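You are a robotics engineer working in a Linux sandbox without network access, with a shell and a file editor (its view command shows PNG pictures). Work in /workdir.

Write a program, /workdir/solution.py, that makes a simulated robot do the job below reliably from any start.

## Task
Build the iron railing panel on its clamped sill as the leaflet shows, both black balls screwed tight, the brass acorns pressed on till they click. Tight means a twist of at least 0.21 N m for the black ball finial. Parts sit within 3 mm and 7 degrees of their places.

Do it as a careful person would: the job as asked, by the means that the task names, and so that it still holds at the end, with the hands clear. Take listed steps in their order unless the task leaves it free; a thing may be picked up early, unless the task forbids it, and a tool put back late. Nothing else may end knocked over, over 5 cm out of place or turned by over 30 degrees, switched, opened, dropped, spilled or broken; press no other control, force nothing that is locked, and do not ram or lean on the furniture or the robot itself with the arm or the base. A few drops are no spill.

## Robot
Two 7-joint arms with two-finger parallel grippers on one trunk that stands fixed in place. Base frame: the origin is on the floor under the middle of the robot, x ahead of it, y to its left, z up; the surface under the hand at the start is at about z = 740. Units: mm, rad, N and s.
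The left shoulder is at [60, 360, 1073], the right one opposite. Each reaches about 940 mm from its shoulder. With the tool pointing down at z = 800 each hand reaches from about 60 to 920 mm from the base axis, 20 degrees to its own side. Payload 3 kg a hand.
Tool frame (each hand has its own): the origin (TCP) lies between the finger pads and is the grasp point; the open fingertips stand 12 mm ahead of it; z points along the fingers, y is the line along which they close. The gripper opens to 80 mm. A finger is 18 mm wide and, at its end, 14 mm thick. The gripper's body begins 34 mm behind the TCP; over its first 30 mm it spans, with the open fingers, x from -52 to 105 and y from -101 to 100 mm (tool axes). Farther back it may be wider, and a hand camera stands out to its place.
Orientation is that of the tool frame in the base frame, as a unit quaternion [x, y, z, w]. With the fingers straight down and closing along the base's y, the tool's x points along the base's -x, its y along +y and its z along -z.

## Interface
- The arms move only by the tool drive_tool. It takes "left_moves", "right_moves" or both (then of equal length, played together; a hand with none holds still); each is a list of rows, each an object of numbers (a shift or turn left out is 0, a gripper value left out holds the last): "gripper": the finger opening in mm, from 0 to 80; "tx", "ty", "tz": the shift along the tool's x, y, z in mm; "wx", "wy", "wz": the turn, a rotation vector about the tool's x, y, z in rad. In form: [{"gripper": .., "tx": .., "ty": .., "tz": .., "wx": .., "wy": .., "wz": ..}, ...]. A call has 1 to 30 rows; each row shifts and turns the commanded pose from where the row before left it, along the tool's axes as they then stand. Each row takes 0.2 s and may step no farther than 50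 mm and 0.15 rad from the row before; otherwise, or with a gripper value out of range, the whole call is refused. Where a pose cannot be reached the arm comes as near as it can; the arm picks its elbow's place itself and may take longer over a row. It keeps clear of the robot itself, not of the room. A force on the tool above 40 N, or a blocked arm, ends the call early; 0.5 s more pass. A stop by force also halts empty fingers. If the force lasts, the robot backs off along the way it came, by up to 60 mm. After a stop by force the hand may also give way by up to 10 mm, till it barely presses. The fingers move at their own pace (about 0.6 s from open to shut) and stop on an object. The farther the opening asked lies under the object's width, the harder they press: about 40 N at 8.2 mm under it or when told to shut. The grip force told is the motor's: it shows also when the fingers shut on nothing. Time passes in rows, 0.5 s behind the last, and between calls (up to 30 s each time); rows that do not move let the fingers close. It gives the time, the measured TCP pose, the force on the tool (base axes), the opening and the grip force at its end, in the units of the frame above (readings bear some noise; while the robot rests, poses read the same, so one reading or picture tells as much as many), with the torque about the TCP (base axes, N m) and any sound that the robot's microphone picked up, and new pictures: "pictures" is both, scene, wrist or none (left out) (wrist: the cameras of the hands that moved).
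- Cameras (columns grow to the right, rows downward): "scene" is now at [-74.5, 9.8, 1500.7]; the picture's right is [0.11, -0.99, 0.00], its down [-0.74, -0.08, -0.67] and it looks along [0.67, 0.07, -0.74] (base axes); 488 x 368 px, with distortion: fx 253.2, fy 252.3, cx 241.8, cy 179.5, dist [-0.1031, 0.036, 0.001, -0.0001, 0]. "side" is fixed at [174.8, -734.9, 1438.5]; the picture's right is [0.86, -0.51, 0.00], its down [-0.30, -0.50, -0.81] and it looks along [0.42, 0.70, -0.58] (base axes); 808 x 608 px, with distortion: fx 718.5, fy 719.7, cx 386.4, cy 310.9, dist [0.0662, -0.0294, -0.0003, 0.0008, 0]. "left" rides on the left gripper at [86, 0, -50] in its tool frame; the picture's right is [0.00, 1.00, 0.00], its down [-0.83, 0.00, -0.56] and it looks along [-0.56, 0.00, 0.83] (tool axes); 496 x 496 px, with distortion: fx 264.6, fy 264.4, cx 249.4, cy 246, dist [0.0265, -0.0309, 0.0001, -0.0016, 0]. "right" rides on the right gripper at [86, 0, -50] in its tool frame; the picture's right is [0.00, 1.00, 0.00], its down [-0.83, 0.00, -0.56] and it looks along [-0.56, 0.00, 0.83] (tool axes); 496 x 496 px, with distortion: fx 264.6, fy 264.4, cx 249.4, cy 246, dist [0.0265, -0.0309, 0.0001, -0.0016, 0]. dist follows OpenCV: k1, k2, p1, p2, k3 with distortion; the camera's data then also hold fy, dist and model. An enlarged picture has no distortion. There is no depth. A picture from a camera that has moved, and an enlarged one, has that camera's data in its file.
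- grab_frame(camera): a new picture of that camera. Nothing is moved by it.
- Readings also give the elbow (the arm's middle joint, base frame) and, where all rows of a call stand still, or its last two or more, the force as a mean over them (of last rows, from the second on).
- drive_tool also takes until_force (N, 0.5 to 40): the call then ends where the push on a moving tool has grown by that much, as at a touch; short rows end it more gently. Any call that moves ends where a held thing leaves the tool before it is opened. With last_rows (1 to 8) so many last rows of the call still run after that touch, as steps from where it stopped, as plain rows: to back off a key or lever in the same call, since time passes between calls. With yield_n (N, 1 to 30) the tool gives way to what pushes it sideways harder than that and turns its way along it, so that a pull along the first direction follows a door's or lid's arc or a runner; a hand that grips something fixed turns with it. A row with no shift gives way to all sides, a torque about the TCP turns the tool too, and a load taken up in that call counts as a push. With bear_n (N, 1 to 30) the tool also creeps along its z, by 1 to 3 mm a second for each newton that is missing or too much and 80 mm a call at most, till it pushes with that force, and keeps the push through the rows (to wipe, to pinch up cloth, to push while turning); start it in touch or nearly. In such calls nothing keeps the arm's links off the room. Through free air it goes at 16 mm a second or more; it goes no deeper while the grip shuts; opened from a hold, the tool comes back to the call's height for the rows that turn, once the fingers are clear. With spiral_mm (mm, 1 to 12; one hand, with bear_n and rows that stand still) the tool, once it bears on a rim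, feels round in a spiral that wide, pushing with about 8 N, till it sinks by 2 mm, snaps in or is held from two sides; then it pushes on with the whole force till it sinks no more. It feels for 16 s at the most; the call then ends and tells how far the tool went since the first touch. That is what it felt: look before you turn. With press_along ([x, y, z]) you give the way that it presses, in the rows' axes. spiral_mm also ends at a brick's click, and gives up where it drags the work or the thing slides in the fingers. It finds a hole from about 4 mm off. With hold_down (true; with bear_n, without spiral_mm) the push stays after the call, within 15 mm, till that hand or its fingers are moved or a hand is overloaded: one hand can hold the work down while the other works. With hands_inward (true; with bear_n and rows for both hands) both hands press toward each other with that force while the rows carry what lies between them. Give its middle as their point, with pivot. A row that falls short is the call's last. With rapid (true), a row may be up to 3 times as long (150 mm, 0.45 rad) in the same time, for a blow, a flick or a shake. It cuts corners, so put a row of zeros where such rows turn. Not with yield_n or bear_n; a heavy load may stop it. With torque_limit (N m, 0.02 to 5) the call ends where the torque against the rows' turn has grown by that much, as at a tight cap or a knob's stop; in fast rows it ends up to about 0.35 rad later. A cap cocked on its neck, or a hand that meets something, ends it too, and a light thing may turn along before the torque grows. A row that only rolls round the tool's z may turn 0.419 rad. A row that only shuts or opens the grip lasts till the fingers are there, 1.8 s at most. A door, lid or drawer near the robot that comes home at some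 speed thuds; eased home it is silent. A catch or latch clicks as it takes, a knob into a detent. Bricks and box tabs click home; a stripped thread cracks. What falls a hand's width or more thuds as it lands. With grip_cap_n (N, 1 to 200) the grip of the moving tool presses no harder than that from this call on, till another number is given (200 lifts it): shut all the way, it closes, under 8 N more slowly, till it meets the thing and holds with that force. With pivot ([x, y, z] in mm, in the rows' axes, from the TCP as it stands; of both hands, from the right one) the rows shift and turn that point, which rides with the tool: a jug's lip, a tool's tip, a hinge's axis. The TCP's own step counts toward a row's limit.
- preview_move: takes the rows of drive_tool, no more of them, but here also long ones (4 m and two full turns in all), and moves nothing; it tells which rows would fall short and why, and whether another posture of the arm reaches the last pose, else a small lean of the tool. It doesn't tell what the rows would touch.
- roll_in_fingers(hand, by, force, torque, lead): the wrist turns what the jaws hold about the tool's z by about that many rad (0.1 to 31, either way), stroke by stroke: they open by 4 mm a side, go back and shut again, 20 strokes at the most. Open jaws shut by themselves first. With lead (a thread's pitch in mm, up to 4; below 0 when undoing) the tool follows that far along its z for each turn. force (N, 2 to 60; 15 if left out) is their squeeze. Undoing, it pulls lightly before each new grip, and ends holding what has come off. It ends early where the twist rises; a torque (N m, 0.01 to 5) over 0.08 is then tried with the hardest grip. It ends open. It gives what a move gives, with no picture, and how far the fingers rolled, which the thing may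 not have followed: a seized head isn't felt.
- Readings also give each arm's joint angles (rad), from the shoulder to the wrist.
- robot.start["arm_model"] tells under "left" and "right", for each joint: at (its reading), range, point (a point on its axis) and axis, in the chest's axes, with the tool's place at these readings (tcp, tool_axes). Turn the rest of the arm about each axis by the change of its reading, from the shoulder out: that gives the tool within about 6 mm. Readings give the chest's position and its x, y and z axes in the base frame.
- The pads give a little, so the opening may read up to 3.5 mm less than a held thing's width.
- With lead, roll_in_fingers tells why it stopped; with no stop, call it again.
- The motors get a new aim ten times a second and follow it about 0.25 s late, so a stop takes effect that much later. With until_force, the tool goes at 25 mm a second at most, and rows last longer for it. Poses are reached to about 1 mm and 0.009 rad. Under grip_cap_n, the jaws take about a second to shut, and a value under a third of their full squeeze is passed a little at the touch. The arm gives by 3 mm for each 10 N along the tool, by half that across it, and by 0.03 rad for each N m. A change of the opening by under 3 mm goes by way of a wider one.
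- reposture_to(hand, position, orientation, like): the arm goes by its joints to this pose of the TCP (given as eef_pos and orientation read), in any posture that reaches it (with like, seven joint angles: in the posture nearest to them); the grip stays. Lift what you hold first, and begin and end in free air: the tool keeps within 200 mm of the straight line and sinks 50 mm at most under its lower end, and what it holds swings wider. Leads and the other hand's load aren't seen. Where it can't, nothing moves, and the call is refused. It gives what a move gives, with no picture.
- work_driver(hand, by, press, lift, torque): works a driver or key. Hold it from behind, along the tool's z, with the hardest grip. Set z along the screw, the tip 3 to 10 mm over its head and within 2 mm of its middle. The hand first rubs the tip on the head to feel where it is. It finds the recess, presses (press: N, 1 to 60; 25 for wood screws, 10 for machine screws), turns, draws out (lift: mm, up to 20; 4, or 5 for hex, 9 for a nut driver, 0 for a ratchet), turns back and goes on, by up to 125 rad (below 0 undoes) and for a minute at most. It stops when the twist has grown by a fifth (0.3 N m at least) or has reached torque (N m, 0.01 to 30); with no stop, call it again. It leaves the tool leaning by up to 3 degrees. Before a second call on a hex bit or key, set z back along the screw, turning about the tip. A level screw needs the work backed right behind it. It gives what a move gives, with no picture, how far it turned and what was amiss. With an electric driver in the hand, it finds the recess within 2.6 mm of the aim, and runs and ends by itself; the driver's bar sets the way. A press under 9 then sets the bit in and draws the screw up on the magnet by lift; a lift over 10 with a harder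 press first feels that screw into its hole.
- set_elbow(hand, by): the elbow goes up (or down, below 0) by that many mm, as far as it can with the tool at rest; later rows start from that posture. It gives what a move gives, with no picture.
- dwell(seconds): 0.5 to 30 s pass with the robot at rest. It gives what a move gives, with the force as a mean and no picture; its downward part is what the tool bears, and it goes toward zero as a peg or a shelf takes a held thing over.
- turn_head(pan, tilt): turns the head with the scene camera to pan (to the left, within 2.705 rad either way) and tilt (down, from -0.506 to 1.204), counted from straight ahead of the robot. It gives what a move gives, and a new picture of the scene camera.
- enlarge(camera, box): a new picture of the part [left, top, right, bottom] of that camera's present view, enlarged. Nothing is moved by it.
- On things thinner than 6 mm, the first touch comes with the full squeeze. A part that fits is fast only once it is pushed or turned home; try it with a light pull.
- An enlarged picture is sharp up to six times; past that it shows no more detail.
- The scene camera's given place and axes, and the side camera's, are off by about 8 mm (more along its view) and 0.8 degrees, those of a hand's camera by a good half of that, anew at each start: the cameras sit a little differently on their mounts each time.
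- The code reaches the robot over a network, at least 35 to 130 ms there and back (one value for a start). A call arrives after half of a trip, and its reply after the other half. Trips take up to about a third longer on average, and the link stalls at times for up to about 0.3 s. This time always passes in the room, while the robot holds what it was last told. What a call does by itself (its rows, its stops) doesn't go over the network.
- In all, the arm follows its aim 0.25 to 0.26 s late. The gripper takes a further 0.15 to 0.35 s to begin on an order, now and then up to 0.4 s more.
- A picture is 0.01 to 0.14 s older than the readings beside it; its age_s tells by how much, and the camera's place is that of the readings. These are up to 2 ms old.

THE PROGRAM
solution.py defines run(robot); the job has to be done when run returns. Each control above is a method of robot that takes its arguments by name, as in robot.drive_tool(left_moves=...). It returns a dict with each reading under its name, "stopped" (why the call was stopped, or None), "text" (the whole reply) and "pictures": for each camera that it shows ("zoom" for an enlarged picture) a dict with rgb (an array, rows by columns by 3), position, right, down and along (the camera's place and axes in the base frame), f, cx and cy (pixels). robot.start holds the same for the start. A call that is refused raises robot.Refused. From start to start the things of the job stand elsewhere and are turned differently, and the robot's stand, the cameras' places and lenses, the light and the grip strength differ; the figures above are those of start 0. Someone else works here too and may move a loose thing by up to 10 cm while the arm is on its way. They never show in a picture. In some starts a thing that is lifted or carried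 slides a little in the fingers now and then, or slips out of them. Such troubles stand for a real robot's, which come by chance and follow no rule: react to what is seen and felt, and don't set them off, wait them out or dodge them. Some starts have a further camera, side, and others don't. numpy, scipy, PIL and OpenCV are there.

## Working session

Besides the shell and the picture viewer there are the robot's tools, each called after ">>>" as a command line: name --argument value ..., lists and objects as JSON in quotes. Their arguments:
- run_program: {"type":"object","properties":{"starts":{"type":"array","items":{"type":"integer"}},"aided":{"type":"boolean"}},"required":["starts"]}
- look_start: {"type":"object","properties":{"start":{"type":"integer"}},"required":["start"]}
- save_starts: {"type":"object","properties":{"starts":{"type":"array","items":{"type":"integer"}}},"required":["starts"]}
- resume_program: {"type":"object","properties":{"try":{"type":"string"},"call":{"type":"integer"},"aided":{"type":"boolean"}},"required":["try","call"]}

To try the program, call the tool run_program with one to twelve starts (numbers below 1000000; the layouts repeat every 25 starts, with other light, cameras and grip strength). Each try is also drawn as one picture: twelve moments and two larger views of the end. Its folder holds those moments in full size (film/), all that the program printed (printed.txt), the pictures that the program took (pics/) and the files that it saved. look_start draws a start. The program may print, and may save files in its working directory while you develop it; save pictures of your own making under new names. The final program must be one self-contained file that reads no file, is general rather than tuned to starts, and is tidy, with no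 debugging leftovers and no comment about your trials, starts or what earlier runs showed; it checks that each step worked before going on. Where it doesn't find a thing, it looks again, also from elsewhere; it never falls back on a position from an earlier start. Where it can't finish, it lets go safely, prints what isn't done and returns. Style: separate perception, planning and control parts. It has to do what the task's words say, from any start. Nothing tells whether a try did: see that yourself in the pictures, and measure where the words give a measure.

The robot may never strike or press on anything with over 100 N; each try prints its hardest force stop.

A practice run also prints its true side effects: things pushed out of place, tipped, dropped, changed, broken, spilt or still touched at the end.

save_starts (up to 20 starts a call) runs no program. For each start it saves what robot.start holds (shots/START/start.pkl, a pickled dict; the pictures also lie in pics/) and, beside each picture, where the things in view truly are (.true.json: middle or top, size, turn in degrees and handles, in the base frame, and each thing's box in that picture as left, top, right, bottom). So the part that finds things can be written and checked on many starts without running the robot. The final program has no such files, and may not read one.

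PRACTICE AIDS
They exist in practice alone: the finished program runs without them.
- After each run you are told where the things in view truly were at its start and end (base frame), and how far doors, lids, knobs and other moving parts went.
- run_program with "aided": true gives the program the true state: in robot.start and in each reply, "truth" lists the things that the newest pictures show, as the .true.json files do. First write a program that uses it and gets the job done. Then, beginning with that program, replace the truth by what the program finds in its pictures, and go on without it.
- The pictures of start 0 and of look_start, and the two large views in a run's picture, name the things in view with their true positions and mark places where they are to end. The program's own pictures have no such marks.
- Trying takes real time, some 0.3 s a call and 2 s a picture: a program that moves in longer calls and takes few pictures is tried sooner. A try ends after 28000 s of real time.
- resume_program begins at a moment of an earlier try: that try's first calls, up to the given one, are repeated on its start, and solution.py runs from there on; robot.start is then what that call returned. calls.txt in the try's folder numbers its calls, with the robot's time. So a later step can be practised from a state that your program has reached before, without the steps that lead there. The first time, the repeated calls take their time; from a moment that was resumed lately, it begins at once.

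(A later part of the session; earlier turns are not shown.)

```bash
cd /workdir; cat src/00_head.py; cat src/70_setup.py; sed -n 146,300p src/36_bench.py; cat dev/final.py
```

```text
"""Builds the iron railing panel on its clamped sill.

The hand cameras are set true on the sill's holes, and every part is found by fitting its
drawing to the pictures. Each part is then taken, measured in the fingers, fitted in the
leaflet's order and checked in its place; what slips, drops or is moved is looked for again.

The file's parts are geometry, the kit's drawings, perception, planning and control,
followed by the job itself. Units are mm, rad, N and N m.
"""

import itertools
from dataclasses import dataclass, field

import cv2
import numpy as np
from scipy.optimize import least_squares
from scipy.spatial.transform import Rotation
# ======================================================================
# The job: finding the bench and the parts
# ======================================================================

# From where each hand's camera looks at the sill, as (heading, lean, distance).
SILL_STATIONS = ((0, 0.1, 340), (-0.6, 0.75, 160), (0, 0.7, 210), (0.8, 0.3, 150),
                 (1.3, 0.55, 250), (1.9, 0.7, 170), (2.3, 0.3, 220))


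class Setup:
    """Finds the bench, sets the hand cameras true on the sill's holes, and takes the overview."""

    def __init__(self, mover, eyes, lookout):
        self.mover, self.eyes, self.lookout, self.arms = mover, eyes, lookout, mover.arms

    def clear_view(self):
        for side, arm in self.arms.items():
            rise = 1070 - arm.tool[2, 3]
            if rise > 0:
                arm.check(arm.glide(shifted(arm.aim, EZ * rise)))
        for side in SIDES:
            self.mover.park(side)

    def find_bench(self):
        centre = np.array([550.0, 0.0, self.eyes.level])
        for pan, tilt in ((None, None), (0.0, 0.85), (0.35, 0.85), (-0.35, 0.85)):
            view = self.eyes.scene(pan, tilt)
            score, sill = find_sill(view, centre, (480, 600), np.arange(-1.56, 1.57, 0.06), 4.0)
            if score > 0.45:
                score, sill = find_sill(view, sill[:3, 3], 260, heading_of(sill) + np.arange(-0.08, 0.09, 0.01), 2.0)
                bench = Bench(sill)
                for shape, spot in ((LEAFLET, (290, 0)), (RACK, (0, 350))):
                    fit = bench.find_fixture(shape, [view], bench.point(*spot), 180, 0.6)
                    log(shape.name, bench.local(fit.frame[:3, 3]), '%.2f %.2f %.2f' % (heading_of(fit.frame), fit.seen, fit.match))
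                    if fit.good(0.4, 0.3):
                        bench.things.append(Thing(shape, fit.frame, "fixed"))
                if len(bench.things) == 3:
                    return bench
        raise Trouble("the sill, the leaflet and the rack were not all found")

    def guard_unseen(self, bench):
        """Keeps the arms over what may lie on the table, and off the roughly known tall things."""
        rack, leaflet = bench.of(RACK, "fixed")[0], bench.of(LEAFLET, "fixed")[0]
        self.mover.unseen = Boxes.joined([Boxes.spanning([(*BENCH_TOP, 0, 70)]).placed(bench.frame),
                                          Boxes.spanning([(-70, 70, -80, 80, 0, 190, 10)]).placed(rack.frame),
                                          leaflet.boxes().grown(25)])

    def shoot_sill(self, side, sill, stations):
        """Views of the sill from those stations that the hand can get to or near."""
        views, centre = [], apply(sill, (0, 0, SILL_HEIGHT))
        outward = 1 if side == "right" else -1
        for heading, lean, distance in stations:
            options = [(abs(turn) + 2 * abs(tip) + farther / 60,
                        [self.eyes.viewpoint(centre, distance + farther, outward * (heading + turn), lean + tip)], None)
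                       for turn in (0, -0.3, -0.6) for tip in (0, -0.2, 0.2) for farther in (0, 40, 80)]
            half = 175 if distance < 300 else 250
            views += self.lookout.look(centre, half, options, self.mover.surroundings(), [side])
        return views

    def study_sill(self, side, bench):
        """A hand's views of the sill from all round, and the sill's rough pose as they show it."""
        views = self.shoot_sill(side, bench.frame, SILL_STATIONS[:1])
        if not views:
            raise Trouble(f"the {side} hand cannot look at the sill")
        score, sill = find_sill(views[0], bench.frame[:3, 3], (110, 290),
                                heading_of(bench.frame) + np.arange(-0.06, 0.061, 0.01), 1.2)
        log('sill', side, score, sill[:3, 3], heading_of(sill))
        if score < 0.45:
            raise Trouble(f"the {side} camera does not show the sill")
        return views + self.shoot_sill(side, sill, SILL_STATIONS[1:]), sill

    def set_true(self, shots, sill):
        """Corrects the cameras of these hands by their views of the sill; returns the sill's pose."""
        for side, views in shots.items():
            self.eyes.aim_anew(side, views)
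        result = calibrate(list(shots.values()), sill)
        log('calibration', [len(v) for v in shots.values()], result and ([(m[:3, 3], turn_vector(m[:3, :3]) * 1000) for m in result[0]], result[1][:3, 3], heading_of(result[1]) * 1000, result[2]))
        if result is None or result[2] > 0.4:
            raise Trouble("the hand cameras could not be set true on the sill's holes")
        for side, correction in zip(shots, result[0]):
            self.eyes.mounts[side] = self.eyes.mounts[side] @ correction
        return result[1]

    @staticmethod
    def refit_fixtures(bench, views):
        """Places the things that the head found anew by the hands' views."""
        for thing in bench.things[1:]:
            fit = bench.refine(thing, views, 25.0)
            if not fit.good(0.5, 0.02):
                thing.state = "missing"
                anew = bench.find_fixture(thing.shape, views, thing.frame[:3, 3], 90, 0.6)
                fit = max(fit, anew, key=lambda each: each.match)
                thing.state = "fixed"
            log(thing.shape.name, bench.local(fit.frame[:3, 3]), '%.3f %.2f %.2f' % (heading_of(fit.frame), fit.seen, fit.match))
            if fit.good(0.3, 0.02):
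                thing.frame = fit.frame

    def add_fixture(self, bench, shape, x, y, views):
        """Looks for a low fixed thing round a spot of the bench, from further places if the views do not show it."""
        for aside in (0, -100, 100):
            if aside:
                views = views + self.lookout.overview(bench.point(x, y + aside))
            fit = bench.find_fixture(shape, views, bench.point(x, y), 50, 0.0)
            log(shape.name, bench.local(fit.frame[:3, 3]), '%.3f %.2f %.2f' % (heading_of(fit.frame), fit.seen, fit.match))
            if fit.good(0.5):
                bench.things.append(Thing(shape, fit.frame, "fixed"))
                return

    def add_parts(self, bench, views):
        rack = bench.of(RACK, "fixed")[0].frame
        uprights = [Thing(shape, rack @ pose(socket)) for shape, socket in RACK_SOCKETS]
        bench.things += uprights + [Thing(shape, np.eye(4), "missing") for shape in KIT]
        for part in uprights:
            part.frame = bench.refine(part, views, 3.0, 0.02).frame
        self.lookout.take_stock(views)

    def run(self):
        self.clear_view()
        bench = self.mover.bench = self.find_bench()
        self.guard_unseen(bench)
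        rough, shots, overviews = bench.frame, {}, {}
        for side in ("right", "left"):
            shots[side], sill = self.study_sill(side, bench)
            bench.sill.frame = self.set_true({side: shots[side]}, sill)
            spots = sorted((spot for spot in OVERVIEW_SPOTS if (spot[1] > 0) == (side == "left")),
                           key=lambda spot: abs(spot[1]))
            overviews[side] = [view for spot in spots for view in self.lookout.overview(bench.point(*spot), [side])]
            self.mover.park(side)
        bench.sill.frame = self.set_true(shots, bench.frame)
        self.eyes.level = bench.level
        for side in SIDES:
            self.eyes.aim_anew(side, overviews[side])
        for thing in bench.things[1:]:
            thing.frame = shifted(thing.frame, bench.frame[:3, 3] - rough[:3, 3])
        views = overviews["right"] + overviews["left"]
        self.refit_fixtures(bench, views)
        self.add_fixture(bench, BLOCK, 20, -335, views)
        self.add_parts(bench, views)
        self.add_fixture(bench, BATTENS, -140, 0, views)
        self.mover.unseen = Boxes.spanning([])
        return bench
    def find_fixture(self, shape, views, centre, half, swing):
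        """The fit of a fixed thing within `half` mm of a point and `swing` rad of the sill's heading."""
        headings = heading_of(self.frame) + np.arange(-swing, swing + 0.01, 0.05)
        for _ in range(2):
            found = self.candidates(shape, views, centre, half, shape.rests, headings)
            if not found:
                return Fit(pose(centre), 0.0, 0.0)
            centre, half = found[0][1][:3, 3], half / 3
        return self.refine(Thing(shape, found[0][1]), views, shape.reach / 15 + 2, 0.02 + swing / 5)

    def polish(self, part, views):
        """The best fit from the part's pose and from other poses that look much like it."""
        shape, sights = part.shape, self.sights_of(part, views)
        best = self.refine(part, views, free=shape is RAIL)
        if shape is RAIL:
            best = fit_along(self.likeliest_roll(part, best.frame, sights), sights)
        elif shape in UPRIGHTS and best.frame[2, 2] < 0.99:
            best = fit_either_way(shape, best.frame, sights, freedom_of(4.0, 0.15))
        elif shape is SCROLL and best.match < 0.9:
            for roll, rise in ((0, 6), (0, -4), (0.45, 3), (-0.45, 3), (0.9, 5), (-0.9, 5), (1.57, 6)):
                start = shifted(turned_about(part.frame, part.middle, roll * part.frame[:3, 2]), EZ * rise)
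                fit = fit_outline(shape, start, sights, freedom_of(4.0, 0.15), 4.0)
                if fit.match > best.match + 0.01 and fit.seen > 0.6 * best.seen:
                    best = fit
        return Fit(self.rested(shape, best.frame), best.seen, best.match)

    def likeliest_roll(self, rail, frame, sights):
        """The fit of the rail near this pose: flat if it may be, else on edge or rolled against something."""
        along = frame[:3, 1]
        level = pose(frame[:3, 3], axes_from(np.cross(np.cross(along, EZ), along), along))
        best, lead = Fit(frame, 0.0, 0.0), 0.0
        for roll, rise in itertools.product((0, np.pi / 2, 0.45, -0.45, 0.9, -0.9), (0, 6, -6)):
            start, steady = shifted(level @ turned(EY * roll), EZ * rise), roll in (0, np.pi / 2)
            freedom = without_spin(freedom_of(4.0, 0.05), RAIL, start) if steady else freedom_of(4.0, 0.15)
            fit = fit_outline(RAIL, start, sights, freedom, 4.0)
            merit = fit.match - (0.08 * (roll != 0) if steady or self.propped(rail, fit.frame) else 0.3)
            if merit > lead and fit.seen > 0.6 * best.seen:
                best, lead = fit, merit
            if lead > 0.9:
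                break
        return best

    def propped(self, rail, frame):
        """Whether the rail leans on something in this pose; the battens count only if its edge is down on the table."""
        raised = apply(frame, RAIL.points)[:, 2].min() > self.level + 6
        props = self.thing_boxes([rail] + (self.of(BATTENS, "fixed") if raised else []))
        return RAIL.boxes.placed(frame).gaps(props).min() < 4

    def rested(self, shape, frame):
        """The pose laid flat where it nearly is so on the table or the battens, and never sunk into the table."""
        middle, heights = apply(frame, shape.middle), apply(frame, shape.points)[:, 2]
        axis = frame[:3, np.abs(frame[2, :3]).argmax()]
        flat = turned_about(frame, middle, np.cross(axis * np.sign(axis[2]), EZ))
        for base in (self.level, self.level + BATTEN_HEIGHT):
            flat = shifted(flat, EZ * (base - apply(flat, shape.points)[:, 2].min()))
            if np.abs(apply(flat, shape.points)[:, 2] - heights).max() < 2.2:
                return flat
        return shifted(frame, EZ * max(0.0, self.level - heights.min()))

    def stains(self, colour, views):
        """The spots of this colour on the table that no known thing explains, the largest first.

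        Those that are paler than the colour, as under glare, count for less."""
        pixel = 3.0
        centre = self.point(np.mean(BENCH_TOP[:2]), 0, 12)
        flats = [self.sight(view.flattened(centre, (380, 630), pixel), colour, centre, 3000, on_table=True)
                 for view in views]
        counts = np.maximum(sum(flat.open.astype(int) for flat in flats), 1)
        heat = 0.0
        for leeway, weight in ((0.0, 1.0), (GLARE, 0.6)):
            share = sum(flat.evidence(colour, leeway) for flat in flats) / counts
            solid = cv2.morphologyEx((share > 0.05).astype(np.uint8), cv2.MORPH_OPEN, np.ones((2, 2), np.uint8))
            heat = heat + weight * cv2.GaussianBlur(solid.astype(np.float32), (0, 0), 14 / pixel)
        spots = []
        while heat.max() > 0.1 and len(spots) < 30:
            row, column = np.unravel_index(heat.argmax(), heat.shape)
            spots.append(centre + pixel * np.array([column - heat.shape[1] // 2, heat.shape[0] // 2 - row, 0]))
            cv2.circle(heat, (int(column), int(row)), int(45 / pixel), 0.0, -1)
        return spots

    def search(self, shape, views, spot, half, rests):
        """The best fit of the shape lying near the spot; the usual way of resting is favoured."""
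        best, lead = Fit(np.eye(4), 0.0, 0.0), 0.0
        for score, frame in self.candidates(shape, views, spot, half, rests)[:3]:
            if score > 0.05:
                fit = self.refine(Thing(shape, frame), views, 5.0, 0.2, free=shape is RAIL)
                merit = fit.match + (0.12 if frame[2, 2] > 0.99999 else 0.0)
                if fit.seen > 0.12 and merit > lead and self.can_lie(shape, fit.frame):
                    best, lead = fit, merit
        return best

    def can_lie(self, shape, frame):
        """Whether the pose is neither sunk into the bench nor shared with another part."""
        core = Boxes.spanning([(0,) * 6]).placed(pose(apply(frame, shape.middle)))
        parts = Boxes.joined(thing.boxes() for thing in self.present() if thing.state != "fixed")
        return core.gaps(self.obstacles()).min() > -1 and shape.boxes.placed(frame).gaps(parts).min() > -7

    def perches(self, shape):
        """The poses in which such a part may stand off the table: in a socket, or on the panel."""
        if shape is RAIL or shape in FINIALS:
            return [shifted(self.frame @ place, EZ * lift) for other, place in PANEL if other is shape
                    for lift in range(0, 25 if shape is RAIL else 13, 4)]
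        return [thing.frame @ pose(socket, rotation(EZ * turn)) for thing in self.things
                for socket in SOCKETS.get(thing.shape.name, ()) for turn in np.arange(0, shape.period, np.pi / 2)]

    def vacant(self, shape, frame):
        """Whether no known part has its foot where this one would have it."""
        return all(apart(thing.frame, frame)[0] > 14 for thing in self.present()
                   if thing.state != "fixed" and (thing.shape is RAIL) == (shape is RAIL))

    def mistaken(self, shape, frame, within):
        """Whether such a part has been looked for in vain at this place."""
        middle = apply(frame, shape.middle)
        return any(other is shape and np.linalg.norm(place - middle) < within for other, place in self.mistakes)

    def locate_perched(self, part, views):
        """Looks for a missing part on the perches near the place where it was last."""
        shape, fits = part.shape, []
        for frame in self.perches(shape):
            if apart(frame, part.frame)[0] < 200 and self.vacant(shape, frame) and not self.mistaken(shape, frame, 3.0):
                fits.append(self.refine(Thing(shape, frame), views, 2.0, 0.02))
                log('  perch', shape.name, self.local(frame[:3, 3]), '%.2f %.2f' % (fits[-1].seen, fits[-1].match))
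        fits = [fit for fit in fits if fit.good(0.65, 0.15)]
        if fits:
            part.frame, part.state, part.views = max(fits, key=lambda fit: fit.match).frame, "loose", []

    def locate(self, views):
        """Looks for the missing parts in the views."""
        for part in self.things:
            if part.state == "missing":
                self.locate_perched(part, views)
        for shape, usual in ((RAIL, True), (BALL, True), (ACORN, True), (SCROLL, True), (POST, True), (BAR, True),
                             (SCROLL, False), (BALL, False), (ACORN, False), (POST, False), (BAR, False)):
            wanted, fits = self.of(shape, "missing"), []
            for spot in self.stains(shape.colour, views) if wanted else ():
                if any(np.linalg.norm(apply(fit.frame, shape.middle) - spot) < shape.reach for fit in fits):
                    continue
                fit = self.search(shape, views, spot, max(25.0, 0.85 * shape.reach), shape.rests[:1 if usual else None])
                if fit.good(0.5) and not self.mistaken(shape, fit.frame, 8.0):
                    fits.append(fit)
                if sum(fit.match > 0.8 for fit in fits) >= len(wanted):
                    break
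            for fit in sorted(fits, key=lambda fit: -fit.match):
                log('  found?', shape.name, self.local(apply(fit.frame, shape.middle)), '%.2f %.2f' % (fit.seen, fit.match))
                if wanted and self.can_lie(shape, fit.frame):
                    part = wanted.pop()
                    part.frame, part.state, part.views = fit.frame, "loose", []
                    part.frame = self.polish(part, views).frame
# builds the tidy single file from src/ (without the development logging); usage: final.py OUT
import ast,glob,re,sys,builtins
parts=[]
for f in sorted(glob.glob('/workdir/src/[0-9]*.py')):
    s=open(f).read()
    s=s.replace('        finally:\n            checkpoint(self)\n','')
    parts.append('\n'.join(l for l in s.rstrip('\n').split('\n') if not re.match(r'\s*log\(',l)))
s='\n\n\n'.join(parts)+'\n'
tree=ast.parse(s)
open(sys.argv[1],'w').write(s)
loads={n.id for n in ast.walk(tree) if isinstance(n,ast.Name) and isinstance(n.ctx,ast.Load)}
attrs={n.attr for n in ast.walk(tree) if isinstance(n,ast.Attribute) and isinstance(n.ctx,ast.Load)}
stores={n.id for n in ast.walk(tree) if isinstance(n,ast.Name) and isinstance(n.ctx,ast.Store)}
defs={n.name for n in ast.walk(tree) if isinstance(n,(ast.FunctionDef,ast.ClassDef))}
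args={n.arg for n in ast.walk(tree) if isinstance(n,ast.arg)}
imps={(a.asname or a.name) for n in ast.walk(tree) if isinstance(n,(ast.Import,ast.ImportFrom)) for a in n.names}
excs={n.name for n in ast.walk(tree) if isinstance(n,ast.ExceptHandler)}
print('undefined',loads-stores-defs-args-imps-excs-set(dir(builtins)))
print('unused defs',{d for d in (defs|imps|stores)-loads-attrs if not d.startswith('_')})
print('unused attrs',{n.attr for n in ast.walk(tree) if isinstance(n,ast.Attribute) and isinstance(n.ctx,ast.Store)}-attrs)
for fn in ast.walk(tree):
    if isinstance(fn,ast.FunctionDef):
        L={n.id for n in ast.walk(fn) if isinstance(n,ast.Name) and isinstance(n.ctx,ast.Load)}
        S={n.id for n in ast.walk(fn) if isinstance(n,ast.Name) and isinstance(n.ctx,ast.Store)}|{a.arg for a in fn.args.args}
        u=S-L-{'_','self','cls'}
        if u: print('unused in',fn.name,u)
for k,l in enumerate(s.split('\n'),1):
    if len(l)>120: print(k,len(l),l)
print(s.count('\n'),'lines')
```

```bash
cd /workdir; ls; ls runs | tail -5; wc -l src/*; cat dev/build.sh; diff -r /tmp/src_044 src | head -120
```

```text
dev
pics
runs
shots
solution.py
src
start0
summ.py
044_start215
044_start218
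044_start219
044_start220
044_start221
    17 src/00_head.py
   161 src/10_geometry.py
   224 src/20_drawings.py
   374 src/30_views.py
   115 src/33_calibration.py
   293 src/36_bench.py
    93 src/40_kinematics.py
   242 src/45_planner.py
   361 src/47_grasps.py
   155 src/50_control.py
    86 src/55_mover.py
   292 src/60_eyes.py
   141 src/70_setup.py
   328 src/75_hands.py
   322 src/80_job.py
  3204 total
#!/bin/bash
# usage: build.sh [extra dev files]  -> solution.py (development build)
cd /workdir
{ for f in src/[0-9]*.py; do cat $f; printf '\n\n'; done; cat dev/dbg.py; for f in "$@"; do cat dev/$f; done; } > solution.py
python3 -m py_compile solution.py && rm -rf __pycache__
diff -r /tmp/src_044/36_bench.py src/36_bench.py
37a38,43
>     def drop_risk(self, way):
>         """A measure of how likely a part that is dropped somewhere along these points would leave the table."""
>         height = np.maximum(way[1:, 2] - self.level, 0)
>         lengths = np.linalg.norm(np.diff(way, axis=0), axis=1)
>         return float(np.sum(lengths * height * np.exp(-self.inside(way[1:]) / (40 + 0.4 * height))))
> 
diff -r /tmp/src_044/45_planner.py src/45_planner.py
147c147
<     def route(self, side, goal, obstacles, patience, inside=None):
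---
>     def route(self, side, goal, obstacles, patience, table=None):
150c150
<         `inside` tells how far points lie within an area that the tool is to stay over."""
---
>         With a `table`, the tool stays over it, on the way where a dropped part would least likely leave it."""
154c154
<         border = inside and min(90.0, inside(chain.tools([start, goal])[:, :3, 3]).min() - 15)
---
>         border = table and min(90.0, table.inside(chain.tools([start, goal])[:, :3, 3]).min() - 15)
159c159
<             if inside and inside(chain.tools(joints)[:, :3, 3]).min() < border:
---
>             if table and table.inside(chain.tools(joints)[:, :3, 3]).min() < border:
166,167c166,172
<         if free(start, goal):
<             return [goal]
---
>         paths = [[start, goal]]
>         if table:
>             paths = sorted(paths + self._late_rises(chain, start, goal), key=lambda path: table.drop_risk(
>                 chain.tools(np.vstack([np.linspace(a, b, 12) for a, b in zip(path, path[1:])]))[:, :3, 3]))
>         for path in paths:
>             if all(free(a, b) for a, b in zip(path, path[1:])):
>                 return path[1:]
178a184,195
> 
>     @staticmethod
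>     def _late_rises(chain, start, goal):
>         """Paths to a higher goal that reach its height only after a share of the way."""
>         first, last = chain.tools([start, goal])
>         way, paths = last[:3, 3] - first[:3, 3], []
>         for share in (0, 0.2, 0.35, 0.5, 0.65, 0.8) if way[2] > 50 else ():
>             joints = start + share * (goal - start)
>             tool = pose(first[:3, 3] + way * (share, share, 0), chain.tools(joints)[0, :3, :3])
>             low, high = (chain.solve(shifted(tool, EZ * height), joints)[0][0] for height in (20, way[2]))
>             paths += [[start, high, goal]] + [[start, low, goal], [start, low, high, goal]] * (share > 0)
>         return paths
diff -r /tmp/src_044/47_grasps.py src/47_grasps.py
16c16
< FOOTPRINTS = {"rail": (0, 0, -155, 155, 0, 30, 14), "bar": (-60, 60, 0, 0, 0, 30, 30), "post": (-60, 60, 0, 0, 0, 30, 30)}
---
> FOOTPRINTS = {"rail": (0, 0, -155, 155, 0, 30, 14), **dict.fromkeys(("bar", "post"), (-60, 60, 0, 0, 0, 30, 30))}
diff -r /tmp/src_044/55_mover.py src/55_mover.py
50c50
<             route = self.planner.route(side, plan.joints, obstacles, min(patience, 60), self.bench.inside)
---
>             route = self.planner.route(side, plan.joints, obstacles, min(patience, 60), self.bench)
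```

```bash
cd /workdir; dev/build.sh e6.py; cat dev/e6.py; wc -l solution.py; cat dev/chk.py
```

```text
_run=run
def run(robot):
    try: _run(robot)
    except Exception: log(traceback.format_exc())
    log('time',time.time()-_t0,time.process_time())
3308 solution.py
# usage: chk.py RUN -> short account of each try of the batch
import sys,glob,re,collections
for d in sorted(glob.glob('/workdir/runs/%03d_*'%int(sys.argv[1])),key=lambda d:int(d.split('start')[1])):
    P=open(d+'/printed.txt').read().strip().split('\n');O=open(d+'/out.txt').read()
    c=collections.Counter(l[9:] for l in P if l.startswith('Setback'))
    T=open(d+'/trace.txt').read()
    t=re.findall(r'-- call (\d+) t ([\d.]+)',O)
    print(d.split('start')[1],'(%d)'%(int(d.split('start')[1])%25),[l for l in P if not l.startswith('Setback')][-2:],t[-1:] ,'hook',O.count('width 19.5'),'drag',O.count('\ndrag'),'leant',T.count('leant'),'refused',T.count('REFUSED'),'thud',T.count('thud'),'Traceback',O.count('Traceback'))
    for k,v in c.items(): print('      ',v,k[:150])
```

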